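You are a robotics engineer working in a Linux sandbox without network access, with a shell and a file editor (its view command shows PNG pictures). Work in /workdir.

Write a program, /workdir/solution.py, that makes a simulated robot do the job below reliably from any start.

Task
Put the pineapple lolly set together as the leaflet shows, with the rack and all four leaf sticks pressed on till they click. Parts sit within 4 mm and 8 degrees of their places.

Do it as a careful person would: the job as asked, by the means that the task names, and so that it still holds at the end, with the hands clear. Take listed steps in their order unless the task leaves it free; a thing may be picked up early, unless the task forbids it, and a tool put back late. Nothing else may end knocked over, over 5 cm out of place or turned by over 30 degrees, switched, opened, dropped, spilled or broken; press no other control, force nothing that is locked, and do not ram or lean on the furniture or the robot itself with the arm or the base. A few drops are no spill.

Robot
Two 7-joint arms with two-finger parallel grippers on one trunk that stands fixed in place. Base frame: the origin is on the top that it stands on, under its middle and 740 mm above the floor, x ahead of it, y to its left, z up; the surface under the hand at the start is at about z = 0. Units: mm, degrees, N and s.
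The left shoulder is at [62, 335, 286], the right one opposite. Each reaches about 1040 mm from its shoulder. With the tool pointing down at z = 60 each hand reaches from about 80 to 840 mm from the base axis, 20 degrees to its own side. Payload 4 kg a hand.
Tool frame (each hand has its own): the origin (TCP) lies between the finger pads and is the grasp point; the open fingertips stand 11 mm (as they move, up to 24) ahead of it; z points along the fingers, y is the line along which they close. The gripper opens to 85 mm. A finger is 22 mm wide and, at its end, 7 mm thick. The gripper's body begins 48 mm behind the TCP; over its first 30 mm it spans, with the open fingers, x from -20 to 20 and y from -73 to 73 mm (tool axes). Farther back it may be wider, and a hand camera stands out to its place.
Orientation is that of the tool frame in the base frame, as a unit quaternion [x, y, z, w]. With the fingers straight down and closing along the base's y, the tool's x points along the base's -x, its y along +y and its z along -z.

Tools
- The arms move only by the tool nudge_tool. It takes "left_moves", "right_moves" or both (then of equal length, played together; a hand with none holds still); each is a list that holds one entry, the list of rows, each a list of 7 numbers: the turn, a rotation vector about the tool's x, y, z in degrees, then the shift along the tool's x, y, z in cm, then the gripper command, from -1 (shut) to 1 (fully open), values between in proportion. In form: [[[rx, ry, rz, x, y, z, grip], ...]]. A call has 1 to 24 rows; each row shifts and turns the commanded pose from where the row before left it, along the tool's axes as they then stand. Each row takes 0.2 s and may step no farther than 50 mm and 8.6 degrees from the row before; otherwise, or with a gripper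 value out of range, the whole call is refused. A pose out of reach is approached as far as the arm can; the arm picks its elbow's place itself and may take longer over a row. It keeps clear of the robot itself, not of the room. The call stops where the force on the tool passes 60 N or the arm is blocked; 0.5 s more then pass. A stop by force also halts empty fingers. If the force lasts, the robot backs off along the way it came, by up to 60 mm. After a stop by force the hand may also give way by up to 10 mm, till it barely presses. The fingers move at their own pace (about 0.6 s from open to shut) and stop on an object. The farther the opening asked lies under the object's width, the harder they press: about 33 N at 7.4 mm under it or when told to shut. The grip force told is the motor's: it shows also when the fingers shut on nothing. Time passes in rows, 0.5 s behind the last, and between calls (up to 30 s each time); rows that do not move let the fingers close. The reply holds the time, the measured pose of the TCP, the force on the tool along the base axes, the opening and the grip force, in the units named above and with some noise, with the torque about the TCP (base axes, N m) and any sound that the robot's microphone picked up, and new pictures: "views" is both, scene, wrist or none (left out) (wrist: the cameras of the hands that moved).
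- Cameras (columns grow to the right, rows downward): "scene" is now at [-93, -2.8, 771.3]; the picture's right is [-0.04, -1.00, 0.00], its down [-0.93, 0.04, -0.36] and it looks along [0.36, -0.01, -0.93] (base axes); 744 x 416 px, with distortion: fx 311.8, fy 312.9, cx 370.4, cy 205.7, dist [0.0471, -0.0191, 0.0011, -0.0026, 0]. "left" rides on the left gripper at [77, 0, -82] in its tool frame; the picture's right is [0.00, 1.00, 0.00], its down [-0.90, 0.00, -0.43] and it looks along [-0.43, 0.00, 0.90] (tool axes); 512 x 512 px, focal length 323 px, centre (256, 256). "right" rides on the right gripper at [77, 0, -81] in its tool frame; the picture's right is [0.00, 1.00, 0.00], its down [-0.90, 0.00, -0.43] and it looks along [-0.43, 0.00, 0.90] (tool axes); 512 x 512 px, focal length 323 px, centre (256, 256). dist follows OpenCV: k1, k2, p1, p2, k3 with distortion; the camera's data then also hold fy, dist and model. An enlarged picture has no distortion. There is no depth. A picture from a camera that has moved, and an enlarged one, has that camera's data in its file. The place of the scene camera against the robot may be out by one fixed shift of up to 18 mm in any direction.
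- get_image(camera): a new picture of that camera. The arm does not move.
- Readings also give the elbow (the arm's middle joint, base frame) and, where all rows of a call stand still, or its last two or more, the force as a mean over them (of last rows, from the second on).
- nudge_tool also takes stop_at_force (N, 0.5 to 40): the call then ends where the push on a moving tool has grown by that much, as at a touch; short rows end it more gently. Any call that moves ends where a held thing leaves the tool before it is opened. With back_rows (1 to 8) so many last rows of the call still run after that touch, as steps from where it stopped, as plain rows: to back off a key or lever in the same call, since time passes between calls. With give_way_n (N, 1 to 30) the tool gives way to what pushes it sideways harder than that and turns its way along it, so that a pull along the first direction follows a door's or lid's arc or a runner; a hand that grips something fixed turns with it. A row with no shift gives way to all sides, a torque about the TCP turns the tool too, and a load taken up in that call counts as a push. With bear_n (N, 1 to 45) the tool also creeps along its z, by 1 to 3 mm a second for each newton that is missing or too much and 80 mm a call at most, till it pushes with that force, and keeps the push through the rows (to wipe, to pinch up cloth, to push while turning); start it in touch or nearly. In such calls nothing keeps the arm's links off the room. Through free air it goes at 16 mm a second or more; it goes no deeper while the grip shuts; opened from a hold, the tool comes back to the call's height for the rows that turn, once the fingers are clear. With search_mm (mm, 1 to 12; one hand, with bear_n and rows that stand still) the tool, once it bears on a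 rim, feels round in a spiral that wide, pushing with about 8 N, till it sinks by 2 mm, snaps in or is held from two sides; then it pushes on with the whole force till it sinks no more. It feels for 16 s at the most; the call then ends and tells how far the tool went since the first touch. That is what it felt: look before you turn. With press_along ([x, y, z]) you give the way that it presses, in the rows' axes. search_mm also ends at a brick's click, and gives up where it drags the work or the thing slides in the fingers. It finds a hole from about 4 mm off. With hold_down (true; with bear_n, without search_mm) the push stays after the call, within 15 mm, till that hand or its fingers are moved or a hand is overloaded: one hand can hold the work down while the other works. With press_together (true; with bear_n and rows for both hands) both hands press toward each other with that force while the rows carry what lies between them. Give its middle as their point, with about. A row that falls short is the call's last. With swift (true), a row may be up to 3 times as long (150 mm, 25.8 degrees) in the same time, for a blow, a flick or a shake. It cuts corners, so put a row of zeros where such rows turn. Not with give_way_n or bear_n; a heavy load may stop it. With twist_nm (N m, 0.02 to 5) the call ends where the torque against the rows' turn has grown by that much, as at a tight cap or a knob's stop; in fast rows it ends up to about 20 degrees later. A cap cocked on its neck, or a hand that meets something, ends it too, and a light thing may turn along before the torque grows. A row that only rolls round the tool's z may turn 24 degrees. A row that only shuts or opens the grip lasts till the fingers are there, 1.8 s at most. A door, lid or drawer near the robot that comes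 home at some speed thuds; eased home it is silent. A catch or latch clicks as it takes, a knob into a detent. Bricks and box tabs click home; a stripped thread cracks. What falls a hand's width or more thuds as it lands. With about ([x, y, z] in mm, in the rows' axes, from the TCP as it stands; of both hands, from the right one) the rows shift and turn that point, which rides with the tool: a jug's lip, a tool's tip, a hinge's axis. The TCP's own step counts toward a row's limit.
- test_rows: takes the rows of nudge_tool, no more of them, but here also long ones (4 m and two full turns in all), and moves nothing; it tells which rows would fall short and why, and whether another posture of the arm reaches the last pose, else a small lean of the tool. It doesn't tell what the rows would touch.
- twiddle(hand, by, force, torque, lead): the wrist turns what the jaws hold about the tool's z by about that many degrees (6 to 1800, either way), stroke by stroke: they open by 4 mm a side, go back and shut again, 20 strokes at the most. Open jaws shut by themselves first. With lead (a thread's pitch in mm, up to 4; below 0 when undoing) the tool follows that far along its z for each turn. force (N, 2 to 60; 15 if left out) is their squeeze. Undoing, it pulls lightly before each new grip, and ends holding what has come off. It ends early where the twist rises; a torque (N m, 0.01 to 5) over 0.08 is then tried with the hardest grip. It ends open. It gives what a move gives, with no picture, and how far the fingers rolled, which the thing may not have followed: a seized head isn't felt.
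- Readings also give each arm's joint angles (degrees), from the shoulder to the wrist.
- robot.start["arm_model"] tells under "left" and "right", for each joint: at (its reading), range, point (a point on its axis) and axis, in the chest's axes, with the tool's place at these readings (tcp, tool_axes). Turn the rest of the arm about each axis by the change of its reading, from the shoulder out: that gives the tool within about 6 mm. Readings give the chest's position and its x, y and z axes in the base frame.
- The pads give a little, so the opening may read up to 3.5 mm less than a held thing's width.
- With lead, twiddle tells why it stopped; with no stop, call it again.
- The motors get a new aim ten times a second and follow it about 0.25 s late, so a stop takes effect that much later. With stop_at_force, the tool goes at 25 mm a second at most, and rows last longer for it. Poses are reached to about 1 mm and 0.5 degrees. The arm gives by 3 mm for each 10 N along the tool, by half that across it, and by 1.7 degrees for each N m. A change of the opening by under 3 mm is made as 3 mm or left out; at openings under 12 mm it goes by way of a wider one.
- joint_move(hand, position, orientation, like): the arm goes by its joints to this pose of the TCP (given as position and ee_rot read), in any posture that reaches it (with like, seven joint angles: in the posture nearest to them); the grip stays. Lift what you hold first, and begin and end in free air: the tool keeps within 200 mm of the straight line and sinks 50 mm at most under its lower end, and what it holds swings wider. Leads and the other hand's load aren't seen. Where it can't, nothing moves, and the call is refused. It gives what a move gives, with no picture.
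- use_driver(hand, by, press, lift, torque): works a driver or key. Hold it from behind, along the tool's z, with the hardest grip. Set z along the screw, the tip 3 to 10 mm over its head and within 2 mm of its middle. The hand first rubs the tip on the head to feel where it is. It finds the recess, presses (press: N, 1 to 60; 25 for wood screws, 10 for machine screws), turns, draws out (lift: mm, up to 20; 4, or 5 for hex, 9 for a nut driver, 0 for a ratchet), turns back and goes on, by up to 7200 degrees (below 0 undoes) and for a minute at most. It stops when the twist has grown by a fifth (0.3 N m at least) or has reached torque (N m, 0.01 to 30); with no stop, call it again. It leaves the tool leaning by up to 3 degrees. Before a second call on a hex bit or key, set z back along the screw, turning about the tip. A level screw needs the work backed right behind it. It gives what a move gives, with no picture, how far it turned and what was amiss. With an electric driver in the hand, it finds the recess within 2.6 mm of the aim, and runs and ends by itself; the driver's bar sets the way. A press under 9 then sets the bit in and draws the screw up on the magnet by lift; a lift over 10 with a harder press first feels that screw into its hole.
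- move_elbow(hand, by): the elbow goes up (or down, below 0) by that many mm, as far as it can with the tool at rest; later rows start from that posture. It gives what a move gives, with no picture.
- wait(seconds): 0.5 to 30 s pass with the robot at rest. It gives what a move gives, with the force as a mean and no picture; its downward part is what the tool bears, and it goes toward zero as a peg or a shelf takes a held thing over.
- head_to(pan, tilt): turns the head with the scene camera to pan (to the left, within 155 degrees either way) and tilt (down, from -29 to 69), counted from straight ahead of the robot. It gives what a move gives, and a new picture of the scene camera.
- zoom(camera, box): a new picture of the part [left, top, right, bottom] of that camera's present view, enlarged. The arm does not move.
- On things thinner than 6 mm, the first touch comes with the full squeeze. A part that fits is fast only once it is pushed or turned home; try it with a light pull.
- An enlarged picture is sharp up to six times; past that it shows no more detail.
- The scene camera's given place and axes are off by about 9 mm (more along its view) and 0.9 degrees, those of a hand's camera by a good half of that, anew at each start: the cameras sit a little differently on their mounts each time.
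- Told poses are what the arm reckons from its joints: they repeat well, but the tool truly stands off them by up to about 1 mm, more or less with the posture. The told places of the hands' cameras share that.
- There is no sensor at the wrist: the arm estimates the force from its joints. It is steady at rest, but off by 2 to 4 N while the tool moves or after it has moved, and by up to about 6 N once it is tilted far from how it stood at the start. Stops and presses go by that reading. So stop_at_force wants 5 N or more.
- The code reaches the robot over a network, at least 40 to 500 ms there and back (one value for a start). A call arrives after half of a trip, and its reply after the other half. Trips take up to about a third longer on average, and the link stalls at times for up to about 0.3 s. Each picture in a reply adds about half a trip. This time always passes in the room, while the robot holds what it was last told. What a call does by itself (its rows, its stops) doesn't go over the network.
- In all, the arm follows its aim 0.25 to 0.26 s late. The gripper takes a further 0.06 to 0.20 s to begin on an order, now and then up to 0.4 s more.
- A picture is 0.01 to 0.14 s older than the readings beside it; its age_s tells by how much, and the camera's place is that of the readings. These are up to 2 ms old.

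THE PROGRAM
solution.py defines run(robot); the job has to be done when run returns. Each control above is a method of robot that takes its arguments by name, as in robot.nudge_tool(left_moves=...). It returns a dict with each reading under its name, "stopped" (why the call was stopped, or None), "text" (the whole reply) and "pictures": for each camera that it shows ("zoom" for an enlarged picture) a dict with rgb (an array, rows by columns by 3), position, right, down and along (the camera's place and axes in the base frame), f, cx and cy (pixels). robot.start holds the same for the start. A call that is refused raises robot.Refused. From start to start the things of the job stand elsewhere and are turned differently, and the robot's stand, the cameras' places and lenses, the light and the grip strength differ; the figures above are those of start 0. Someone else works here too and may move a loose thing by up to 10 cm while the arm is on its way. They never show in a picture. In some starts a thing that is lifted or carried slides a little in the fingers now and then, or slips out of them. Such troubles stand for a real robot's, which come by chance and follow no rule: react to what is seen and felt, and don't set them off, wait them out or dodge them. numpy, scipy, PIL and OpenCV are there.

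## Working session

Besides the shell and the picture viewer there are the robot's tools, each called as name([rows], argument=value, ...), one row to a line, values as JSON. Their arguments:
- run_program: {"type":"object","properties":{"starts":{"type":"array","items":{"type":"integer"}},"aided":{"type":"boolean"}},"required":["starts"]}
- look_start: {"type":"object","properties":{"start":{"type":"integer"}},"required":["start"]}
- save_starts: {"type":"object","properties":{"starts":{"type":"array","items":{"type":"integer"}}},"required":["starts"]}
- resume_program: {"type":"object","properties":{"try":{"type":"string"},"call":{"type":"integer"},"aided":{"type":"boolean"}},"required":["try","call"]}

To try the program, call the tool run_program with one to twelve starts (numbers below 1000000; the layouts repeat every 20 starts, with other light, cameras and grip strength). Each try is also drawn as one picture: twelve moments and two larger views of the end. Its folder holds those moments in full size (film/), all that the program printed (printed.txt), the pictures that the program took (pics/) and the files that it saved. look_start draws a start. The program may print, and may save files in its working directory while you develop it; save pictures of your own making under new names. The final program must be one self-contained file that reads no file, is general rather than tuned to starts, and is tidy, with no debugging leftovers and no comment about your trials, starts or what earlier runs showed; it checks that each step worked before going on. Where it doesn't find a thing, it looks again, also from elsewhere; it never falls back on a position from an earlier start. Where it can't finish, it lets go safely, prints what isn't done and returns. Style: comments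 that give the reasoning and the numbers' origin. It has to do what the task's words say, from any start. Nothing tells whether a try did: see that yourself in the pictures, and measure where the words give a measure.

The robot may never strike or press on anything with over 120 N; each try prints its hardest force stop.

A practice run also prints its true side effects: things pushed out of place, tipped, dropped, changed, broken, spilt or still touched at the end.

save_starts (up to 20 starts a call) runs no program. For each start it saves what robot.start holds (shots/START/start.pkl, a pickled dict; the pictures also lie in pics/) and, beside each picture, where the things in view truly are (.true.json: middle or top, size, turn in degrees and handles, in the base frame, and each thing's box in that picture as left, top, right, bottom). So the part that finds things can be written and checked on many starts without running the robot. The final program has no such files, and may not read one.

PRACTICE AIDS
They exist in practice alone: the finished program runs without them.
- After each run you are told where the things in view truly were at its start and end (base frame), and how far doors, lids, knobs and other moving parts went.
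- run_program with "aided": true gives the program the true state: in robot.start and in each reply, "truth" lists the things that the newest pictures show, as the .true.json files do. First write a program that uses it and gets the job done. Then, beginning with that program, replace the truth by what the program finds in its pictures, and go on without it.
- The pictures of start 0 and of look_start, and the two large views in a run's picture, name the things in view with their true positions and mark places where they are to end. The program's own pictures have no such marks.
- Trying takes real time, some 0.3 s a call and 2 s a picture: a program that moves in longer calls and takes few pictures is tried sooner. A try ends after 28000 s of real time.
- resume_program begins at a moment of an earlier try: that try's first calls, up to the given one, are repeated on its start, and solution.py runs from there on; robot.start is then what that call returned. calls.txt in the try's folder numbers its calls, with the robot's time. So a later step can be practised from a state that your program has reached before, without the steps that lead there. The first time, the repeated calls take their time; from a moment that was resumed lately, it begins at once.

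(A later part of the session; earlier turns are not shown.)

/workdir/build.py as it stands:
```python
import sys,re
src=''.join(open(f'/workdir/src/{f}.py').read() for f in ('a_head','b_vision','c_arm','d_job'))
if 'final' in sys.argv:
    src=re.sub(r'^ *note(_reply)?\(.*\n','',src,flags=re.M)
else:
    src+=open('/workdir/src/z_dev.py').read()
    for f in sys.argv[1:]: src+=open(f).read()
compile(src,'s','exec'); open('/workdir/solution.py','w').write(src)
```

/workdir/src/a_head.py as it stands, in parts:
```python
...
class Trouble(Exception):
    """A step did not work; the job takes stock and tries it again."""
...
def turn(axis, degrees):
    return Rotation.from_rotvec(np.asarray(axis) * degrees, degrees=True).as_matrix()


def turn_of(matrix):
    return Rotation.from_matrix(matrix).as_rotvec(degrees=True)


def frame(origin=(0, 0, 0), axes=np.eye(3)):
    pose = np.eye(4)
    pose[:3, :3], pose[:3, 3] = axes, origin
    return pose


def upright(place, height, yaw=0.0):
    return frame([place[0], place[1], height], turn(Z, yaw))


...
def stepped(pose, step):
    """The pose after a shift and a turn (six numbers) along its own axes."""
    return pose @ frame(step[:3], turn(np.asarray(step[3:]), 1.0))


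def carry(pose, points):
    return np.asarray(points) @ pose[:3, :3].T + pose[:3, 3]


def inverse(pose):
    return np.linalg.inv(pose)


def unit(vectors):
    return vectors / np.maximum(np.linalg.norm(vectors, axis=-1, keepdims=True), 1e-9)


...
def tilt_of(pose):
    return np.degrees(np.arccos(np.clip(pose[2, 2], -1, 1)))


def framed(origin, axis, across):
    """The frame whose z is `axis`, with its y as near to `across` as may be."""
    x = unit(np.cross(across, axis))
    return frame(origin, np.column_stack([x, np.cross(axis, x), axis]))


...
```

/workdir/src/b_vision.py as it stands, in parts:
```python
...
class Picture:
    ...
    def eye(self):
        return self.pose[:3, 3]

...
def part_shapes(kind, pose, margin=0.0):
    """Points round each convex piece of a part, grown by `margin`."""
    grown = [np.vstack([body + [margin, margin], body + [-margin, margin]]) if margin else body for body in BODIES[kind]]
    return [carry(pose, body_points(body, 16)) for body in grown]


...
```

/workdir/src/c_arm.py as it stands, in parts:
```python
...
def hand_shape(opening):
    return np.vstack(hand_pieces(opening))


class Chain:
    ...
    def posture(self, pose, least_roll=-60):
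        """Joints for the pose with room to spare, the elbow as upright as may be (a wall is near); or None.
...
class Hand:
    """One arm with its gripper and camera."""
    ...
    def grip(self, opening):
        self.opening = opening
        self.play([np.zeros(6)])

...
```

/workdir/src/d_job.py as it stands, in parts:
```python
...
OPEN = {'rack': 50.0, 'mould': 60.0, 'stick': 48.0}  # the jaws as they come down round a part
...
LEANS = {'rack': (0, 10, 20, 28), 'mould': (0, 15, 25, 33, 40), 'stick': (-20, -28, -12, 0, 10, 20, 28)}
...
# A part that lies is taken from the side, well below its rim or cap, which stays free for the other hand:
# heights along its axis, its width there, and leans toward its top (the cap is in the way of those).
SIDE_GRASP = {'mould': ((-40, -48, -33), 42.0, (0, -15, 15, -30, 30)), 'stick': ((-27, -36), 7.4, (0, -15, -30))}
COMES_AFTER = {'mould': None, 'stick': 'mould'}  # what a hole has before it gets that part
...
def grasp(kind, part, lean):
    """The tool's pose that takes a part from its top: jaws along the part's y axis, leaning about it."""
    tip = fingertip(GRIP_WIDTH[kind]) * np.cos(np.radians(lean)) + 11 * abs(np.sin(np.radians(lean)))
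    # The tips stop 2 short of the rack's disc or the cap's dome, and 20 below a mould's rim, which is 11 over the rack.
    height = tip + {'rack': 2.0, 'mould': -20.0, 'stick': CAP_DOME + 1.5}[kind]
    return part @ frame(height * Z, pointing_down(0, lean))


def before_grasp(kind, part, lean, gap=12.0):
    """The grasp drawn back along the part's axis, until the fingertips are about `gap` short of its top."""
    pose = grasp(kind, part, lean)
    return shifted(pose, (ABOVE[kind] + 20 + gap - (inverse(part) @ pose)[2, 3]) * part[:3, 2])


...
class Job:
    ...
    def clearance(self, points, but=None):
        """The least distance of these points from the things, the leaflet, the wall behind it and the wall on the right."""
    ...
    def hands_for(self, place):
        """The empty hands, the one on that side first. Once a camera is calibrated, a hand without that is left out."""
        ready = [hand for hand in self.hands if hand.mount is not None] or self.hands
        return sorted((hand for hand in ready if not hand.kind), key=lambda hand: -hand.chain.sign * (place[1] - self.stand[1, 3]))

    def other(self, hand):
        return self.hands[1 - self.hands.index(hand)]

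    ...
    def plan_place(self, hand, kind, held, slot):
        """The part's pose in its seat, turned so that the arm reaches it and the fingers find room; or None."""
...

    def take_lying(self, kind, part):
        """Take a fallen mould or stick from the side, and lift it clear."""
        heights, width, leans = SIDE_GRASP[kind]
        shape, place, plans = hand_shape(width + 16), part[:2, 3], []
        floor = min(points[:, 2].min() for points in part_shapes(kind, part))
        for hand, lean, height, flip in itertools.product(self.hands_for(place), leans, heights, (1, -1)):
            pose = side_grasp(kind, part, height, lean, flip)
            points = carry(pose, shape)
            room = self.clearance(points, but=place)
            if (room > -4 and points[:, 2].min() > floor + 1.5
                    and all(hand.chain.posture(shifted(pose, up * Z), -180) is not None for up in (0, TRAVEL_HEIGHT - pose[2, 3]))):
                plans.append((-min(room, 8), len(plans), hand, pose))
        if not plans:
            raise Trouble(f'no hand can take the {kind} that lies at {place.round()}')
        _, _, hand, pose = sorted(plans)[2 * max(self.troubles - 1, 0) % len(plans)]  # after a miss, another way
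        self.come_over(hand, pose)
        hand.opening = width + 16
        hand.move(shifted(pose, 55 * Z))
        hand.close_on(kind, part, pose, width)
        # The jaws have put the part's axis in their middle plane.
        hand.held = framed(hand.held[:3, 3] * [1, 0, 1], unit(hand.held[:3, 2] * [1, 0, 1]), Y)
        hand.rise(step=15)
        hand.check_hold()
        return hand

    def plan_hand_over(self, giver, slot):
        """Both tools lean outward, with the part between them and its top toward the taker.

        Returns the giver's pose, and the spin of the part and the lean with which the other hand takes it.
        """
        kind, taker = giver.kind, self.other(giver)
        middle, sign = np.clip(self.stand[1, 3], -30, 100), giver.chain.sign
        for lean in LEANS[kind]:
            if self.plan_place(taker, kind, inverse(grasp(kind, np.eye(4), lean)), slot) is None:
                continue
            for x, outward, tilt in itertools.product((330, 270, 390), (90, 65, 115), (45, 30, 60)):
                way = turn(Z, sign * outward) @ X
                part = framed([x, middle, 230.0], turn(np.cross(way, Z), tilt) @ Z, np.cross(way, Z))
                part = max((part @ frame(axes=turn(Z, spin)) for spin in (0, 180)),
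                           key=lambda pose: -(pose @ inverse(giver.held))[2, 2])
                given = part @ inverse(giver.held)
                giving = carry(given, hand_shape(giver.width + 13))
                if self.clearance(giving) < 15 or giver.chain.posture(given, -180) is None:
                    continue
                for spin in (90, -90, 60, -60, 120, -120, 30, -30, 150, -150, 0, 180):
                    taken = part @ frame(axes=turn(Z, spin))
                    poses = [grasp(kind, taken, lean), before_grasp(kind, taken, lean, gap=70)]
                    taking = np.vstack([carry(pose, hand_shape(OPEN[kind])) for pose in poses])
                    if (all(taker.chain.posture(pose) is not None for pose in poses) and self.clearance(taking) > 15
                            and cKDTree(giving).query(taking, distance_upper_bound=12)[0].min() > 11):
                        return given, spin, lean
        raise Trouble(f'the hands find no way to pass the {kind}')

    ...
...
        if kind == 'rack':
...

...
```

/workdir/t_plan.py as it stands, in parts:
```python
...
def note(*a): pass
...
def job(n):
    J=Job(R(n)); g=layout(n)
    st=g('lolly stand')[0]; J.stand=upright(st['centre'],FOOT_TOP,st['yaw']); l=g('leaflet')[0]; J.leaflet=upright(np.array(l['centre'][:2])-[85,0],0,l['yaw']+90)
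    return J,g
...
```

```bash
            if np.linalg.norm((hand.pose @ hand.held - target)[:2, 3]) > 12:  # too far to go at this height
                break
        raise Trouble(f'the {kind} does not stay in line with its seat')

    def press(self, hand, home, stopped):
        """Press a rack or a stick down, harder each time, until it clicks. Returns whether it did."""
        short = lambda: hand.pose[2, 3] - home[2, 3]
        clicked = not stopped and hand.advance(shifted(home, -12 * Z), 1, force=10)[1]
        if not clicked and short() > 3:
            hand.check_hold()
            clicked = hand.feel()
        for force in (16, 24, 34):  # push fits take 30 N at the most
            if clicked or short() > 12:
                break
            hand.check_hold()
            clicked = hand.advance(shifted(hand.aim, -20 * Z), 1, force=force)[1]
        return clicked

    def put(self, hand, slot):
        """Put the held part into its seat. One that was taken from a seat only needs setting straight and pressing."""
        kind, part = hand.kind, hand.pose @ hand.held
        resting = [each for each in self.free_slots(kind) if np.linalg.norm(part[:3, 3] - self.seat(kind, each)) < 9]
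        if resting:
            slot, target = resting[0], frame(self.seat(kind, resting[0]), turn(Z, yaw_of(part)))
        else:
            target = self.line_up(hand, slot)
        home = target @ inverse(hand.held)
        stopped, clicked = hand.advance(shifted(home, 6 * Z), 4, force=6)
        hand.check_hold()
        if kind != 'mould':
            clicked = clicked or self.press(hand, home, stopped)
        elif not stopped:
            hand.advance(shifted(home, -10 * Z), 1.5, force=5)
        hand.check_hold()
        short = hand.pose[2, 3] - home[2, 3]  # this reads within 2.5 mm for parts that are home
        note('left', short, clicked)
        if not clicked and short > (3 if resting else 8):
            raise Trouble(f'the {kind} did not go down into its seat')
        hand.let_go()
        # A part that stays flush and silent under the hardest press, from a second grasp too, had clicked already.
        if not (clicked or resting or kind == 'mould'):
            raise Trouble(f'the {kind} did not click')
        if kind == 'rack':
            self.rack_on = True
        else:
            self.slots[slot] = kind
        self.troubles = 0
        hand.rise()

    # ---- the whole

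    def free_slots(self, kind):
        """The seats that wait for this kind of part, in the leaflet's order: from one side to the other."""
        if kind == 'rack':
            return [] if self.rack_on else [None]
        free = [slot for slot in range(4) if self.slots[slot] == COMES_AFTER[kind]]
        return sorted(free, key=lambda slot: -self.slot_place(slot)[1])

    def next_kind(self):
        return next((kind for kind in ('rack', 'mould', 'stick') if self.free_slots(kind)), None)

    def prepare(self, kind):
        """Calibrate each wrist camera on the rack, one while it waits and one once it is on; and see how the peg is turned."""
        if all(hand.mount is None for hand in self.hands):
            rough = self.loose['rack'][0]
            shift = self.calibrate(self.hands_for(rough)[0], rough, WAITING['rack'])[:2, 3] - rough
            if np.linalg.norm(shift) > 45:  # more than the head camera is out by
                raise Trouble('the rack has been moved')
            self.head_shift[:2] = shift
            self.leaflet, self.stand = shifted(self.leaflet, self.head_shift), shifted(self.stand, self.head_shift)
            self.holders = [place + shift for place in self.holders]
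            self.loose = {each: [place + shift for place in places] for each, places in self.loose.items()}
        if not self.peg_seen:
            hand = self.hands_for(self.stand[:2, 3])[0]
            if not self.go_to_see(hand, np.append(self.stand[:2, 3], 50), 215, 6, offset=45 + 30 * (self.troubles % 3)):
                raise Trouble('the stand is out of reach')
            self.see_stand(hand, hand.look(), 120)
        for hand in self.hands:
            if self.rack_on and hand.mount is None:
                self.calibrate(hand, self.stand[:2, 3], SEATED['rack'])

    def step(self, kind):
        slot = self.free_slots(kind)[0]
        hand = next((hand for hand in self.hands if hand.kind), None)
        if hand is None:
            if not self.loose[kind]:
                self.search(kind)
            self.prepare(kind)
            hand = self.fetch(kind, slot)
        if abs(hand.held[2, 2]) < 0.6:  # held from the side
            hand = self.hand_over(hand, slot)
        self.put(hand, slot)

    def take_stock(self):
        """Get the hands clear, and see afresh how things stand."""
        for hand in self.hands:
            hand.play([np.zeros(6)])
            hand.aim = hand.pose
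        for hand in sorted(self.hands, key=lambda hand: hand.holds()):
            if not hand.holds() and hand.opening < 30:
                hand.let_go()
            hand.rise()
        self.survey()
        if self.rack_on and all(hand.mount is not None for hand in self.hands):
            self.inspect()
        for hand in self.hands:
            # A hold that has failed three times is given up for a fresh one.
            if hand.kind and (self.troubles % 3 == 0 or hand.kind != self.next_kind()):
                self.put_back(hand)
                self.survey()

    def work(self):
        """Put parts in until a look at the finished set finds nothing amiss, or trouble persists. Returns the last trouble."""
        last, in_hand, checks = None, False, 0
        for _ in range(40):  # nine parts, and ample room for mishaps
            try:
                if not in_hand:
                    self.take_stock()
                    in_hand = True
                if self.next_kind():
                    self.step(self.next_kind())
                    continue
                self.inspect()
                checks += 1
                if not self.next_kind() or checks == 4:
                    break
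            except Trouble as trouble:
                note('trouble', trouble)
                last, in_hand, self.troubles = trouble, False, self.troubles + 1
                if self.troubles > 8:
                    break
        return last

    def run(self):
        last = self.work()
        for hand in self.hands:
            try:
                if hand.holds():
                    self.put_back(hand)
                self.park(hand)
            except Trouble as trouble:
                print(f'The {hand.side} hand did not get clear: {trouble}.')
        note('done', self.rack_on, self.slots)
        if self.next_kind():
            moulds, sticks = self.slots.count(None), 4 - self.slots.count('stick')
            print(f'Not done: {int(not self.rack_on)} rack, {moulds} moulds and {sticks} sticks are not in place ({last}).')


def run(robot):
    Job(robot).run()
E
python3 - <<'E'
p='/workdir/src/a_head.py'; s=open(p).read()
s=s.replace("from scipy.spatial.transform","from scipy.spatial import cKDTree\nfrom scipy.spatial.transform")
s=s.replace("# The tallest thing,","TABLE_MIDDLE = np.array([290.0, 50.0, 30.0])  # of the part of the table between the robot and the leaflet\nRIGHT_WALL = -500.0  # no camera has it in view; it is 165 or more outside the right shoulder\n# The tallest thing,")
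open(p,'w').write(s)
p='/workdir/src/d_job.py'; s=open(p).read()
s=s.replace("""        part = given @ giver.held
        part = max((part @ frame(axes=turn(Z, spin + half)) for half in (0,)), key=lambda pose: 0)
""","""        part = given @ giver.held @ frame(axes=turn(Z, spin))
""")
s=s.replace("if tilt_of(inverse(hand.held) @ frame(axes=pointing_down())) > 55:  # held from the side","if hand.holds_from_side():")
s=s.replace("if abs(hand.held[2, 2]) < 0.6:  # held from the side","if hand.holds_from_side():")
open(p,'w').write(s)
p='/workdir/src/c_arm.py'; s=open(p).read()
s=s.replace("    def check_hold(self):","""    def holds_from_side(self):
        return abs(self.held[2, 2]) < 0.6  # more than 53 degrees between the tool's axis and the part's

    def check_hold(self):""")
open(p,'w').write(s)
E
sed -i 's/J.holders=list(J.loose\[.stick.\]); out=\[\]/J.holders=list(J.loose["stick"]); out=[]/; s/while J.next_part():/while J.next_kind():/; s/kind,slot=J.next_part();/kind=J.next_kind(); slot=J.free_slots(kind)[0];/; s/except Trouble as e/except TypeError as e/' t_plan.py; python3 t_plan.py
```

```text
0 [277.  -1.] rL0/45 mL25/45 mL15/45 mR15/45 mR25/45 sR-20/60 sR-20/45 sR-20/90 sR-20/45 0.2
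1 [288. -19.] rL0/45 mL25/45 mL15/45 mR15/45 mR25/45 sR-20/45 sR-20/60 sR-20/45 sR-20/90 0.2
2 [255.  34.] rL0/45 mL15/45 mL15/45 mR0/45 mR15/45 sR-20/45 sR-20/45 sR-20/45 sR-20/60 0.1
3 [255. 165.] rL0/45 mL25/45 mL40/45 mR0/45 mR0/45 sR-20/45 sR-20/45 sR-20/45 sR-20/60 0.2
4 [318. -23.] rL0/45 mL25/45 mL15/45 mR15/30 mR33/30 sR-20/75 sR-20/45 sR-20/90 sR-20/45 0.2
5 [392. 125.] rL0/45 mL15/45 mL15/45 mR0/45 mR0/45 sR-20/45 sR-20/45 sR-20/45 sR-20/45 0.1
6 [195.  52.] rL0/45 mL25/45 mL15/45 mR0/45 mR15/45 sR-20/45 sR-20/45 sR-20/45 sR-20/60 0.2
7 [269. -23.] rL0/45 mL25/45 mL15/45 mR15/45 mR25/45 sR-20/45 sR-20/60 sR-20/45 sR-20/90 0.2
8 [305. -10.] rL0/45 mL25/45 mL15/45 mR25/45 mR40/45 sR-20/75 sR-20/45 sR-20/90 sR-20/60 0.3
9 [274.   7.] rL0/45 mL25/45 mL15/45 mR15/45 mR25/45 sR-20/45 sR-20/60 sR-20/45 sR-20/90 0.2
10 [225.  85.] rL0/45 mL33/45 mL25/45 mR0/45 mR15/45 sR-20/45 sR-20/45 sR-20/45 sR-20/60 0.2
11 [222.  26.] rL0/45 mL15/30 mL15/45 mR0/45 mR15/45 sR-20/45 sR-20/45 sR-20/45 sR-20/60 0.2
12 [282. -18.] rL0/45 mL25/45 mL15/45 mR15/45 mR33/45 sR-20/45 sR-20/60 sR-20/45 sR-20/90 0.2
13 [301. -42.] rL0/45 mL25/45 mL15/45 mR25/45 mR40/45 sR-20/75 sR-20/45 sR-20/90 sR-20/60 0.3
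14 [203.  37.] rL0/45 mL40/45 mL15/45 mR15/45 mR25/45 sR-20/45 sR-20/45 sR-20/45 sR-20/75 0.3
15 [282. -21.] rL0/45 mL25/45 mL15/45 mR15/30 mR33/45 sR-20/45 sR-20/75 sR-20/45 sR-20/90 0.2
16 [267. -18.] rL0/45 mL25/45 mL15/45 mR15/45 mR25/45 sR-20/45 sR-20/60 sR-20/45 sR-20/90 0.2
17 [266.  -9.] rL0/45 mL25/45 mL15/45 mR15/45 mR25/45 sR-20/45 sR-20/60 sR-20/45 sR-20/90 0.2
18 [263.   2.] rL0/45 mL33/45 mL15/45 mR15/45 mR25/45 sR-20/45 sR-20/60 sR-20/45 sR-20/90 0.2
19 [251.  84.] rL0/45 mL33/45 mL25/45 mR0/45 mR15/45 sR-20/45 sR-20/45 sR-20/45 sR-20/75 0.2
```

```bash
cd /workdir && python3 - <<'E'
p='/workdir/src/d_job.py'; s=open(p).read()
s=s.replace('''    def take_lying(self, kind, part):
        """Take a fallen mould or stick from the side, and lift it clear."""
        heights''','''    def plan_side_grasps(self, kind, part):
        """The hands and tool poses that can take a lying part, those with the most room first."""
        heights''')
s=s.replace('''                plans.append((-min(room, 8), len(plans), hand, pose))
        if not plans:
            raise Trouble(f'no hand can take the {kind} that lies at {place.round()}')
        _, _, hand, pose = sorted(plans)[2 * max(self.troubles - 1, 0) % len(plans)]  # after a miss, another way
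''','''                plans.append((min(room, 8), hand, pose))
        return [plan[1:] for plan in sorted(plans, key=lambda plan: -plan[0])]

    def take_lying(self, kind, part):
        """Take a fallen mould or stick from the side, and lift it clear."""
        plans, width = self.plan_side_grasps(kind, part), SIDE_GRASP[kind][1]
        if not plans:
            raise Trouble(f'no hand can take the {kind} that lies at {part[:2, 3].round()}')
        hand, pose = plans[2 * max(self.troubles - 1, 0) % len(plans)]  # after a miss, another way
''')
open(p,'w').write(s)
E
cat > t_lie.py <<'E'
from t_plan import *
rng=np.random.default_rng(0); import collections
st=collections.Counter(); T=[]
for trial in range(120):
    n=trial%20; J,g=job(n); kind=('mould','stick')[trial//20%2]
    J.rack_on=True; J.slots=['mould','mould',None,None] if kind=='mould' else ['stick','mould','stick','mould']
    J.holders=[np.array(t['centre'][:2]) for t in g('leaf stick')]; J.loose['stick']=J.holders[:4 if kind=='mould' else 1]
    while 1:
        mid=np.array([rng.uniform(130,420),J.stand[1,3]+rng.uniform(-300,300),0])
        rise=0 if kind=='mould' else rng.choice([19,-17]); ax=turn(Z,rng.uniform(0,360))@turn(Y,-rise)@X
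        part=framed(mid+[0,0,22]+(36*ax if kind=='mould' else 0),ax,np.cross(Z,ax))
        if J.clearance(np.vstack(part_shapes(kind,part)))>-1: break
    t=time.time(); P=J.plan_side_grasps(kind,part); t1=time.time()-t
    if not P: st[kind,'nopick']+=1; print(n,kind,part[:3,3],ax*10,'clear',round(J.clearance(np.vstack(part_shapes(kind,part))))); continue
    h,pose=P[0]; h.kind=kind; h.held=inverse(pose)@part; h.held=framed(h.held[:3,3]*[1,0,1],unit(h.held[:3,2]*[1,0,1]),Y); h.reply=dict(h.reply); h.reply[h.side+'_width']=SIDE_GRASP[kind][1]
    t=time.time()
    try:
        given,spin,lean=J.plan_hand_over(h,J.free_slots(kind)[0]); st[kind,'ok',spin,lean,round(tilt_of(given))]+=1
    except Trouble: st[kind,'nopass']+=1
    T.append((t1,time.time()-t))
for k in sorted(st,key=str): print(k,st[k])
print(np.max(T,0)*100)
E
python3 t_lie.py
```

```text
17 mould [372.  15.  22.] [ 1. 10.  0.] clear 6
0 stick [138. 131.  22.] [ 0. -9.  3.] clear 85
7 stick [367.  53.  22.] [ 9. -2.  3.] clear 22
10 stick [133.   4.  22.] [8. 4. 3.] clear 10
18 stick [ 341. -245.   22.] [-7.  6.  3.] clear 10
14 mould [ 333. -204.   22.] [ 9. -4.  0.] clear 13
12 stick [ 142. -202.   22.] [5. 8. 3.] clear 47
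14 stick [265. 231.  22.] [ 5. -8.  3.] clear 100
13 mould [ 406. -114.   22.] [  1. -10.   0.] clear 3
14 mould [ 332. -174.   22.] [10.  1.  0.] clear 9
13 stick [ 255. -260.   22.] [-0. -9.  3.] clear 13
15 stick [ 137. -210.   22.] [0. 9. 3.] clear 48
16 stick [ 349. -248.   22.] [0. 9. 3.] clear 2
18 stick [180. 213.  22.] [ 7. -6.  3.] clear 63
('mould', 'nopass') 7
('mould', 'nopick') 4
('mould', 'ok', -60, 15, 135) 1
('mould', 'ok', -90, 0, 105) 2
('mould', 'ok', -90, 0, 120) 1
('mould', 'ok', -90, 0, 135) 25
('mould', 'ok', -90, 0, 150) 1
('mould', 'ok', 180, 15, 150) 4
('mould', 'ok', 90, 0, 105) 1
('mould', 'ok', 90, 0, 120) 1
('mould', 'ok', 90, 0, 135) 12
('mould', 'ok', 90, 0, 150) 1
('stick', 'nopick') 10
('stick', 'ok', -90, -20, 105) 1
('stick', 'ok', -90, -20, 120) 7
('stick', 'ok', -90, -20, 135) 15
('stick', 'ok', 90, -20, 105) 2
('stick', 'ok', 90, -20, 120) 3
('stick', 'ok', 90, -20, 135) 22
[  44. 1060.]
```

```bash
cd /workdir && python3 - <<'E'
p='/workdir/src/d_job.py'; s=open(p).read()
s=s.replace("""# heights along its axis, its width there, and leans toward its top (the cap is in the way of those).
SIDE_GRASP = {'mould': ((-40, -48, -33), 42.0, (0, -15, 15, -30, 30)), 'stick': ((-27, -36), 7.4, (0, -15, -30))}""","""# heights along its axis, and its width there.
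SIDE_GRASP = {'mould': ((-40, -48, -34), 42.0), 'stick': ((-28, -36), 7.4)}""")
s=s.replace("heights, width, leans = SIDE_GRASP[kind]","heights, width = SIDE_GRASP[kind]").replace("self.hands_for(place), leans, heights, (1, -1))","self.hands_for(place), (0, -15, 15, -30, 30), heights, (1, -1))")
open(p,'w').write(s)
E
sed -i "s/except Trouble: st\[kind,'nopass'\]+=1/except Trouble: st[kind,'nopass']+=1; print('nopass',n,h.side,h.held[:3,3],h.held[:3,2]*10,[J.plan_place(J.other(h),kind,inverse(grasp(kind,np.eye(4),l)),J.free_slots(kind)[0]) is not None for l in LEANS[kind]])/" t_lie.py; python3 t_lie.py
```

```text
nopass 0 left [-35.   0.  -5.] [-9.  0. -5.] [True, True, True, True, True]
nopass 8 left [-35.   0.  -5.] [-9.  0. -5.] [True, True, True, True, True]
nopass 16 left [35. -0. -5.] [ 9. -0. -5.] [True, True, True, True, True]
17 mould [372.  15.  22.] [ 1. 10.  0.] clear 6
18 stick [ 341. -245.   22.] [-7.  6.  3.] clear 10
nopass 11 left [33. -0.  6.] [10.  0. -3.] [True, True, True, True, True]
14 mould [ 333. -204.   22.] [ 9. -4.  0.] clear 13
nopass 5 left [35. -0. -5.] [ 9. -0. -5.] [True, True, True, True, True]
nopass 9 left [35.  0. -5.] [ 9.  0. -5.] [True, True, True, True, True]
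nopass 11 left [35.  0. -5.] [ 9. -0. -5.] [True, True, True, True, True]
13 mould [ 406. -114.   22.] [  1. -10.   0.] clear 3
14 mould [ 332. -174.   22.] [10.  1.  0.] clear 9
15 stick [ 137. -210.   22.] [0. 9. 3.] clear 48
('mould', 'nopass') 7
('mould', 'nopick') 4
('mould', 'ok', -60, 15, 135) 1
('mould', 'ok', -90, 0, 105) 2
('mould', 'ok', -90, 0, 120) 1
('mould', 'ok', -90, 0, 135) 25
('mould', 'ok', -90, 0, 150) 1
('mould', 'ok', 180, 15, 150) 4
('mould', 'ok', 90, 0, 105) 1
('mould', 'ok', 90, 0, 120) 1
('mould', 'ok', 90, 0, 135) 12
('mould', 'ok', 90, 0, 150) 1
('stick', 'nopick') 2
('stick', 'ok', -30, -20, 150) 2
('stick', 'ok', -90, -20, 105) 1
('stick', 'ok', -90, -20, 120) 7
('stick', 'ok', -90, -20, 135) 12
('stick', 'ok', -90, -20, 150) 2
('stick', 'ok', 0, -28, 165) 3
('stick', 'ok', 180, -28, 165) 6
('stick', 'ok', 30, -20, 150) 3
('stick', 'ok', 90, -20, 105) 2
('stick', 'ok', 90, -20, 120) 3
('stick', 'ok', 90, -20, 135) 17
[  45. 1118.]
```

```bash
cd /workdir && python3 - <<'E'
p='/workdir/src/d_job.py'; s=open(p).read()
s=s.replace("((-40, -48, -34), 42.0)","((-42, -50), 42.0)").replace("(0, -15, 15, -30, 30), heights","(0, -15, 15, -30), heights")
a=s.index("        kind, taker = giver.kind, self.other(giver)\n        middle, sign"); b=s.index("        raise Trouble(f'the hands find no way")
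s=s[:a]+'''        kind, taker, shape = giver.kind, self.other(giver), hand_shape(OPEN[giver.kind])
        giving = carry(inverse(giver.held), hand_shape(giver.width + 13))  # in the part's frame
        for lean in LEANS[kind]:
            if self.plan_place(taker, kind, inverse(grasp(kind, np.eye(4), lean)), slot) is None:
                continue
            spins = [spin for spin in (90, -90, 60, -60, 120, -120, 30, -30, 150, -150, 0, 180)
                     if cKDTree(giving).query(carry(grasp(kind, upright((0, 0), 0, spin), lean), shape))[0].min() > 11]
            for x, outward, tilt in itertools.product((330, 270, 390), (90, 65, 115), (45, 30, 60)):
                across = np.cross(turn(Z, giver.chain.sign * outward) @ X, Z)
                place = [x, np.clip(self.stand[1, 3], -30, 100), 230.0]
                part = min((framed(place, turn(across, tilt) @ Z, flip * across) for flip in (1, -1)),
                           key=lambda pose: (pose @ inverse(giver.held))[2, 2])  # the giver comes from above
                given = part @ inverse(giver.held)
                if not spins or self.clearance(carry(part, giving)) < 15 or giver.chain.posture(given, -180) is None:
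                    continue
                for spin in spins:
                    taken = stepped(part, [0, 0, 0, 0, 0, spin])
                    if all(taker.chain.posture(pose) is not None and self.clearance(carry(pose, shape)) > 15
                           for pose in (grasp(kind, taken, lean), before_grasp(kind, taken, lean, gap=70))):
                        return given, spin, lean
'''+s[b:]
s=s.replace("part = given @ giver.held @ frame(axes=turn(Z, spin))","part = stepped(given @ giver.held, [0, 0, 0, 0, 0, spin])")
open(p,'w').write(s)
E
python3 t_lie.py; cat > src/x_drop.py <<'E'

# ---- practice only: open the fingers on the way, to try the recovery
import zlib
_D = {}
_line_up, _move = Job.line_up, Hand.move
def _lu(self, hand, slot):
    if 'rng' not in _D:
        _D['rng'] = np.random.default_rng(zlib.crc32(self.robot.start['pictures']['scene']['rgb'].tobytes()) + SEED); _D['done'] = set()
    key = (hand.kind, slot); _D['at'] = None
    if key not in _D['done']:
        _D['done'].add(key)
        if _D['rng'].random() < P_DROP[hand.kind]: _D['at'] = int(_D['rng'].choice(PHASES)); _D['share'] = _D['rng'].uniform(0.1, 1)
    _D['n'] = 0
    try: return _line_up(self, hand, slot)
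    finally: _D['at'] = None
def _mv(self, goal, *a, **k):
    if self.kind and _D.get('at') is not None:
        if _D['n'] == _D['at']:
            s = self.aim; f = _D['share']
            _move(self, frame(s[:3, 3] + f * (goal[:3, 3] - s[:3, 3]), s[:3, :3] @ turn(turn_of(s[:3, :3].T @ goal[:3, :3]), f)), *a, **k)
            note('done', 'TESTDROP', self.kind, _D['at'], self.pose[:3, 3].round()); self.grip(self.width + 6); self.grip(0)
        _D['n'] += 1
    return _move(self, goal, *a, **k)
Job.line_up, Hand.move = _lu, _mv
E
echo "SEED=0; P_DROP={'rack':.3,'mould':.25,'stick':.25}; PHASES=[0,1,1,1,2,3]" > tmp/cfg.py; python3 build.py tmp/cfg.py src/x_drop.py
```

```text
17 mould [372.  15.  22.] [ 1. 10.  0.] clear 6
7 stick [367.  53.  22.] [ 9. -2.  3.] clear 22
10 stick [133.   4.  22.] [8. 4. 3.] clear 10
18 stick [ 341. -245.   22.] [-7.  6.  3.] clear 10
14 mould [ 333. -204.   22.] [ 9. -4.  0.] clear 13
13 mould [ 406. -114.   22.] [  1. -10.   0.] clear 3
14 mould [ 332. -174.   22.] [10.  1.  0.] clear 9
15 stick [ 137. -210.   22.] [0. 9. 3.] clear 48
16 stick [ 349. -248.   22.] [0. 9. 3.] clear 2
('mould', 'nopick') 4
('mould', 'ok', -90, 0, 105) 3
('mould', 'ok', -90, 0, 120) 1
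('mould', 'ok', -90, 0, 135) 27
('mould', 'ok', -90, 0, 150) 3
('mould', 'ok', 0, 0, 150) 1
('mould', 'ok', 0, 0, 165) 3
('mould', 'ok', 180, 15, 150) 1
('mould', 'ok', 90, 0, 105) 1
('mould', 'ok', 90, 0, 120) 1
('mould', 'ok', 90, 0, 135) 13
('mould', 'ok', 90, 0, 150) 2
('stick', 'nopick') 5
('stick', 'ok', -30, -20, 150) 2
('stick', 'ok', -90, -20, 105) 1
('stick', 'ok', -90, -20, 120) 7
('stick', 'ok', -90, -20, 135) 12
('stick', 'ok', -90, -20, 150) 3
('stick', 'ok', 30, -20, 150) 4
('stick', 'ok', 90, -20, 105) 2
('stick', 'ok', 90, -20, 120) 3
('stick', 'ok', 90, -20, 135) 19
('stick', 'ok', 90, -20, 150) 2
[23. 12.]
```

run_program(starts=[0,3,5,8,14,17], aided=true)

```text
start 0: the program ran to its end; ended at 456 s after 248 calls; force stops 0; side effects: none; picture: runs/020_start0/film.png
truly, at the start (base frame, mm): lolly stand middle [277.0, -1.0, 35.0], turned -91.0 degrees; lolly mould middle [180.0, 255.0, 40.0], turned -90.0 degrees; lolly mould middle [179.0, 165.0, 40.0], turned -90.0 degrees; lolly mould middle [179.0, -170.0, 40.0], turned -91.0 degrees; lolly mould middle [178.0, -260.0, 40.0], turned -91.0 degrees; lolly rack middle [312.0, 209.0, 16.0], turned -75.0 degrees; leaf stick middle [359.0, -157.0, 56.0], turned -91.0 degrees; leaf stick middle [357.0, -277.0, 56.0], turned -91.0 degrees; leaf stick middle [281.0, -156.0, 56.0], turned -91.0 degrees; leaf stick middle [279.0, -276.0, 56.0], turned -91.0 degrees; leaflet middle [525.0, -105.0, 133.0], turned -91.0 degrees; baking tray middle [270.0, 209.0, 6.0], turned -90.0 degrees; baking tray middle [268.0, -216.0, 29.0], turned -91.0 degrees
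truly, at the end (base frame, mm): lolly stand middle [277.0, -2.0, 35.0], turned -92.0 degrees; lolly mould middle [246.0, 31.0, 45.0], turned -118.0 degrees; lolly mould middle [311.0, 30.0, 45.0], turned -70.0 degrees; lolly mould middle [244.0, -34.0, 45.0], turned -64.0 degrees; lolly mould middle [309.0, -36.0, 45.0], turned -102.0 degrees; lolly rack middle [277.0, -2.0, 56.0], turned -92.0 degrees; leaf stick middle [311.0, 30.0, 73.0], turned -65.0 degrees; leaf stick middle [309.0, -36.0, 73.0], turned -51.0 degrees; leaf stick middle [246.0, 31.0, 73.0], turned -52.0 degrees; leaf stick middle [244.0, -34.0, 73.0], turned -2.0 degrees; baking tray middle [268.0, -216.0, 29.0], turned -91.0 degrees; baking tray middle [270.0, 209.0, 6.0], turned -90.0 degrees; leaflet middle [525.0, -105.0, 133.0], turned -91.0 degrees
#102 done TESTDROP mould 1 [277. -40. 196.]
#106 trouble the mould has left the fingers
#247 done True [stick stick stick stick]
real 204 s cpu 8

start 3: the program ran to its end; ended at 746 s after 381 calls; force stops 0; side effects: none; picture: runs/020_start3/film.png
truly, at the start (base frame, mm): lolly stand middle [255.0, 165.0, 35.0], turned -90.0 degrees; lolly mould middle [178.0, 418.0, 40.0], turned -90.0 degrees; lolly mould middle [178.0, 328.0, 40.0], turned -90.0 degrees; lolly mould middle [183.0, -40.0, 40.0], turned -90.0 degrees; lolly mould middle [183.0, -130.0, 40.0], turned -90.0 degrees; lolly rack middle [310.0, 373.0, 16.0], turned -75.0 degrees; leaf stick middle [363.0, -25.0, 56.0], turned -90.0 degrees; leaf stick middle [363.0, -145.0, 56.0], turned -90.0 degrees; leaf stick middle [285.0, -25.0, 56.0], turned -90.0 degrees; leaf stick middle [285.0, -145.0, 56.0], turned -90.0 degrees; baking tray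 middle [268.0, 373.0, 6.0], turned -90.0 degrees; baking tray middle [273.0, -85.0, 29.0], turned -90.0 degrees; leaflet middle [529.0, 135.0, 133.0], turned -91.0 degrees
truly, at the end (base frame, mm): lolly stand middle [252.0, 165.0, 35.0], turned -90.0 degrees; lolly mould middle [285.0, 197.0, 48.0], turned -151.0 degrees; lolly mould middle [218.0, 198.0, 45.0], turned -120.0 degrees; lolly mould middle [286.0, 132.0, 45.0], turned -152.0 degrees; lolly mould middle [220.0, 132.0, 45.0], turned -62.0 degrees; lolly rack middle [252.0, 165.0, 56.0], turned -90.0 degrees; leaf stick middle [363.0, -25.0, 56.0], turned -90.0 degrees; leaf stick middle [363.0, -145.0, 56.0], turned -90.0 degrees; leaf stick middle [304.0, 183.0, 81.0], turned -105.0 degrees; leaf stick middle [285.0, -145.0, 56.0], turned -90.0 degrees; baking tray middle [268.0, 373.0, 6.0], turned -90.0 degrees; baking tray middle [273.0, -85.0, 29.0], turned -90.0 degrees
#34 done TESTDROP rack 2 [278. 184. 147.]
#39 trouble the rack has left the fingers
#112 trouble the mould is no longer where it was seen
#190 done TESTDROP stick 1 [295. 190. 206.]
#194 trouble the stick has left the fingers
#217 trouble no hand can take the stick that lies at [312. 179.]
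#240 trouble no hand can take the stick that lies at [312. 179.]
#263 trouble no hand can take the stick that lies at [312. 179.]
#286 trouble no hand can take the stick that lies at [312. 179.]
#309 trouble no hand can take the stick that lies at [312. 179.]
#332 trouble no hand can take the stick that lies at [312. 179.]
#354 trouble no hand can take the stick that lies at [312. 179.]
#377 trouble no hand can take the stick that lies at [312. 179.]
#380 done True [mould mould mould mould]
Not done: 0 rack, 0 moulds and 4 sticks are not in place (no hand can take the stick that lies at [312. 179.]).
real 286 s cpu 14

start 5: the program ran to its end; ended at 703 s after 319 calls; force stops 0; side effects: none; picture: runs/020_start5/film.png
truly, at the start (base frame, mm): lolly stand middle [392.0, 125.0, 35.0], turned -174.0 degrees; lolly mould middle [233.0, 400.0, 40.0], turned -90.0 degrees; lolly mould middle [233.0, 310.0, 40.0], turned -90.0 degrees; lolly mould middle [224.0, -54.0, 40.0], turned -88.0 degrees; lolly mould middle [227.0, -144.0, 40.0], turned -88.0 degrees; lolly rack middle [365.0, 355.0, 16.0], turned -75.0 degrees; leaf stick middle [403.0, -34.0, 56.0], turned -88.0 degrees; leaf stick middle [407.0, -153.0, 56.0], turned -88.0 degrees; leaf stick middle [325.0, -36.0, 56.0], turned -88.0 degrees; leaf stick middle [329.0, -156.0, 56.0], turned -88.0 degrees; leaflet middle [590.0, 46.0, 133.0], turned -90.0 degrees; baking tray middle [323.0, 355.0, 6.0], turned -90.0 degrees; baking tray middle [315.0, -96.0, 29.0], turned -88.0 degrees
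truly, at the end (base frame, mm): lolly stand middle [392.0, 124.0, 35.0], turned -174.0 degrees; lolly mould middle [420.0, 159.0, 45.0], turned -136.0 degrees; lolly mould middle [87.0, 250.0, 21.0], turned 144.0 degrees; lolly mould middle [224.0, -54.0, 40.0], turned -88.0 degrees; lolly mould middle [227.0, -144.0, 40.0], turned -88.0 degrees; lolly rack middle [392.0, 124.0, 56.0], turned -84.0 degrees; leaf stick middle [403.0, -34.0, 56.0], turned -88.0 degrees; leaf stick middle [407.0, -153.0, 56.0], turned -88.0 degrees; leaf stick middle [325.0, -36.0, 56.0], turned -88.0 degrees; leaf stick middle [329.0, -156.0, 56.0], turned -88.0 degrees; baking tray middle [323.0, 355.0, 6.0], turned -90.0 degrees; baking tray middle [315.0, -96.0, 29.0], turned -88.0 degrees
#30 done TESTDROP rack 0 [365. 355.  92.]
#33 trouble the rack has left the fingers
#101 done TESTDROP mould 1 [346. 218. 195.]
#105 trouble the mould has left the fingers
#132 trouble the left arm refused a move: it found no way there; nothing moved
#158 trouble the left arm refused a move: it found no way there; nothing moved
#185 trouble no hand can take the mould that lies at [ 66. 221.]
#211 trouble the left arm refused a move: it found no way there; nothing moved
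#237 trouble the left arm refused a move: it found no way there; nothing moved
#263 trouble the left arm refused a move: it found no way there; nothing moved
#290 trouble no hand can take the mould that lies at [ 66. 222.]
#316 trouble the left arm refused a move: it found no way there; nothing moved
#318 done True [mould None None None]
Not done: 0 rack, 3 moulds and 4 sticks are not in place (the left arm refused a move: it found no way there; nothing moved).
real 247 s cpu 9

start 8: the program ran to its end; ended at 665 s after 291 calls; force stops 0; side effects: none; picture: runs/020_start8/film.png
truly, at the start (base frame, mm): lolly stand middle [305.0, -10.0, 35.0], turned -79.0 degrees; lolly mould middle [182.0, 252.0, 40.0], turned -90.0 degrees; lolly mould middle [181.0, 162.0, 40.0], turned -90.0 degrees; lolly mould middle [178.0, -216.0, 40.0], turned -93.0 degrees; lolly mould middle [174.0, -306.0, 40.0], turned -93.0 degrees; lolly rack middle [314.0, 207.0, 16.0], turned -75.0 degrees; leaf stick middle [359.0, -211.0, 56.0], turned -93.0 degrees; leaf stick middle [353.0, -330.0, 56.0], turned -93.0 degrees; leaf stick middle [281.0, -207.0, 56.0], turned -93.0 degrees; leaf stick middle [275.0, -326.0, 56.0], turned -93.0 degrees; leaflet middle [531.0, -65.0, 133.0], turned -90.0 degrees; baking tray middle [266.0, -266.0, 29.0], turned -93.0 degrees; baking tray middle [272.0, 207.0, 6.0], turned -90.0 degrees
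truly, at the end (base frame, mm): lolly stand middle [303.0, -11.0, 35.0], turned -79.0 degrees; lolly mould middle [317.0, 34.0, 68.0], turned -99.0 degrees; lolly mould middle [181.0, 162.0, 40.0], turned -90.0 degrees; lolly mould middle [178.0, -216.0, 40.0], turned -93.0 degrees; lolly mould middle [174.0, -306.0, 40.0], turned -93.0 degrees; lolly rack middle [303.0, -11.0, 56.0], turned -79.0 degrees; leaf stick middle [359.0, -211.0, 56.0], turned -93.0 degrees; leaf stick middle [353.0, -330.0, 56.0], turned -93.0 degrees; leaf stick middle [281.0, -207.0, 56.0], turned -93.0 degrees; leaf stick middle [275.0, -326.0, 56.0], turned -93.0 degrees; baking tray middle [266.0, -266.0, 29.0], turned -93.0 degrees; baking tray middle [272.0, 207.0, 6.0], turned -90.0 degrees; leaflet middle [531.0, -65.0, 133.0], turned -90.0 degrees
#69 done TESTDROP mould 2 [345.  22. 195.]
#74 trouble the mould has left the fingers
#100 trouble the fingers met something on their way to the mould
#128 trouble the fingers met something on their way to the mould
#154 trouble the fingers met something on their way to the mould
#182 trouble the fingers met something on their way to the mould
#207 trouble the fingers met something on their way to the mould
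#235 trouble the fingers met something on their way to the mould
#261 trouble the fingers met something on their way to the mould
#288 trouble the fingers met something on their way to the mould
#290 done True [None None None None]
Not done: 0 rack, 4 moulds and 4 sticks are not in place (the fingers met something on their way to the mould).
real 233 s cpu 10

start 14: the program ran to its end; ended at 849 s after 390 calls; force stops 0; side effects: none; picture: runs/020_start14/film.png
truly, at the start (base frame, mm): lolly stand middle [203.0, 37.0, 35.0], turned 12.0 degrees; lolly mould middle [175.0, 296.0, 40.0], turned -88.0 degrees; lolly mould middle [178.0, 206.0, 40.0], turned -88.0 degrees; lolly mould middle [183.0, -140.0, 40.0], turned -90.0 degrees; lolly mould middle [183.0, -230.0, 40.0], turned -90.0 degrees; lolly rack middle [309.0, 254.0, 16.0], turned -73.0 degrees; leaf stick middle [363.0, -125.0, 56.0], turned -90.0 degrees; leaf stick middle [363.0, -245.0, 56.0], turned -90.0 degrees; leaf stick middle [285.0, -125.0, 56.0], turned -90.0 degrees; leaf stick middle [285.0, -245.0, 56.0], turned -90.0 degrees; leaflet middle [538.0, 28.0, 133.0], turned -92.0 degrees; baking tray middle [267.0, 253.0, 6.0], turned -88.0 degrees; baking tray middle [273.0, -185.0, 29.0], turned -90.0 degrees
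truly, at the end (base frame, mm): lolly stand middle [203.0, 37.0, 35.0], turned 12.0 degrees; lolly mould middle [229.0, 75.0, 45.0], turned -96.0 degrees; lolly mould middle [165.0, 62.0, 45.0], turned -109.0 degrees; lolly mould middle [241.0, 12.0, 45.0], turned -42.0 degrees; lolly mould middle [229.0, 0.0, 117.0], turned -52.0 degrees; lolly rack middle [203.0, 37.0, 56.0], turned -78.0 degrees; leaf stick middle [363.0, -125.0, 56.0], turned -90.0 degrees; leaf stick middle [363.0, -245.0, 56.0], turned -90.0 degrees; leaf stick middle [285.0, -125.0, 56.0], turned -90.0 degrees; leaf stick middle [285.0, -245.0, 56.0], turned -90.0 degrees; baking tray middle [273.0, -185.0, 29.0], turned -90.0 degrees; baking tray middle [267.0, 253.0, 6.0], turned -88.0 degrees; leaflet middle [538.0, 28.0, 133.0], turned -92.0 degrees
#98 trouble the mould is no longer where it was seen
#141 done TESTDROP mould 1 [232.   2. 195.]
#145 trouble the mould has left the fingers
#177 trouble the mould is not where it was seen
#207 trouble the mould is not where it was seen
#237 trouble the mould is not where it was seen
#267 trouble the mould is not where it was seen
#297 trouble the mould is not where it was seen
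#327 trouble the mould is not where it was seen
#357 trouble the mould is not where it was seen
#387 trouble the mould is not where it was seen
#389 done True [mould mould None mould]
Not done: 0 rack, 1 moulds and 4 sticks are not in place (the mould is not where it was seen).
real 312 s cpu 11

start 17: the program ran to its end; ended at 693 s after 350 calls; force stops 0; side effects: none; picture: runs/020_start17/film.png
truly, at the start (base frame, mm): lolly stand middle [266.0, -9.0, 35.0], turned 168.0 degrees; lolly mould middle [183.0, 250.0, 40.0], turned -90.0 degrees; lolly mould middle [183.0, 160.0, 40.0], turned -90.0 degrees; lolly mould middle [183.0, -190.0, 40.0], turned -90.0 degrees; lolly mould middle [183.0, -280.0, 40.0], turned -90.0 degrees; lolly rack middle [315.0, 205.0, 16.0], turned -75.0 degrees; leaf stick middle [363.0, -175.0, 56.0], turned -90.0 degrees; leaf stick middle [363.0, -295.0, 56.0], turned -90.0 degrees; leaf stick middle [285.0, -175.0, 56.0], turned -90.0 degrees; leaf stick middle [285.0, -295.0, 56.0], turned -90.0 degrees; leaflet middle [530.0, 34.0, 133.0], turned -89.0 degrees; baking tray middle [273.0, -235.0, 29.0], turned -90.0 degrees; baking tray middle [273.0, 205.0, 6.0], turned -90.0 degrees
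truly, at the end (base frame, mm): lolly stand middle [266.0, -10.0, 35.0], turned 168.0 degrees; lolly mould middle [417.0, -30.0, 21.0], turned 15.0 degrees; lolly mould middle [241.0, 29.0, 45.0], turned -112.0 degrees; lolly mould middle [183.0, -190.0, 40.0], turned -90.0 degrees; lolly mould middle [183.0, -280.0, 40.0], turned -90.0 degrees; lolly rack middle [266.0, -10.0, 56.0], turned -102.0 degrees; leaf stick middle [363.0, -175.0, 56.0], turned -90.0 degrees; leaf stick middle [363.0, -295.0, 56.0], turned -90.0 degrees; leaf stick middle [285.0, -175.0, 56.0], turned -90.0 degrees; leaf stick middle [285.0, -295.0, 56.0], turned -90.0 degrees; baking tray middle [273.0, -235.0, 29.0], turned -90.0 degrees; baking tray middle [273.0, 205.0, 6.0], turned -90.0 degrees; leaflet middle [530.0, 34.0, 133.0], turned -89.0 degrees
#69 done TESTDROP mould 2 [280.   3. 195.]
#74 trouble the mould has left the fingers
#96 trouble the mould is no longer where it was seen
#139 trouble no hand can take the mould that lies at [409.   5.]
#165 trouble no hand can take the mould that lies at [409.   5.]
#191 trouble no hand can take the mould that lies at [409.   5.]
#217 trouble no hand can take the mould that lies at [409.   5.]
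#243 trouble no hand can take the mould that lies at [409.   5.]
#269 trouble no hand can take the mould that lies at [409.   5.]
#295 trouble no hand can take the mould that lies at [409.   6.]
#321 trouble no hand can take the mould that lies at [409.   5.]
#347 trouble no hand can take the mould that lies at [409.   6.]
#349 done True [mould None None None]
Not done: 0 rack, 3 moulds and 4 sticks are not in place (no hand can take the mould that lies at [409.   6.]).
real 253 s cpu 12
```

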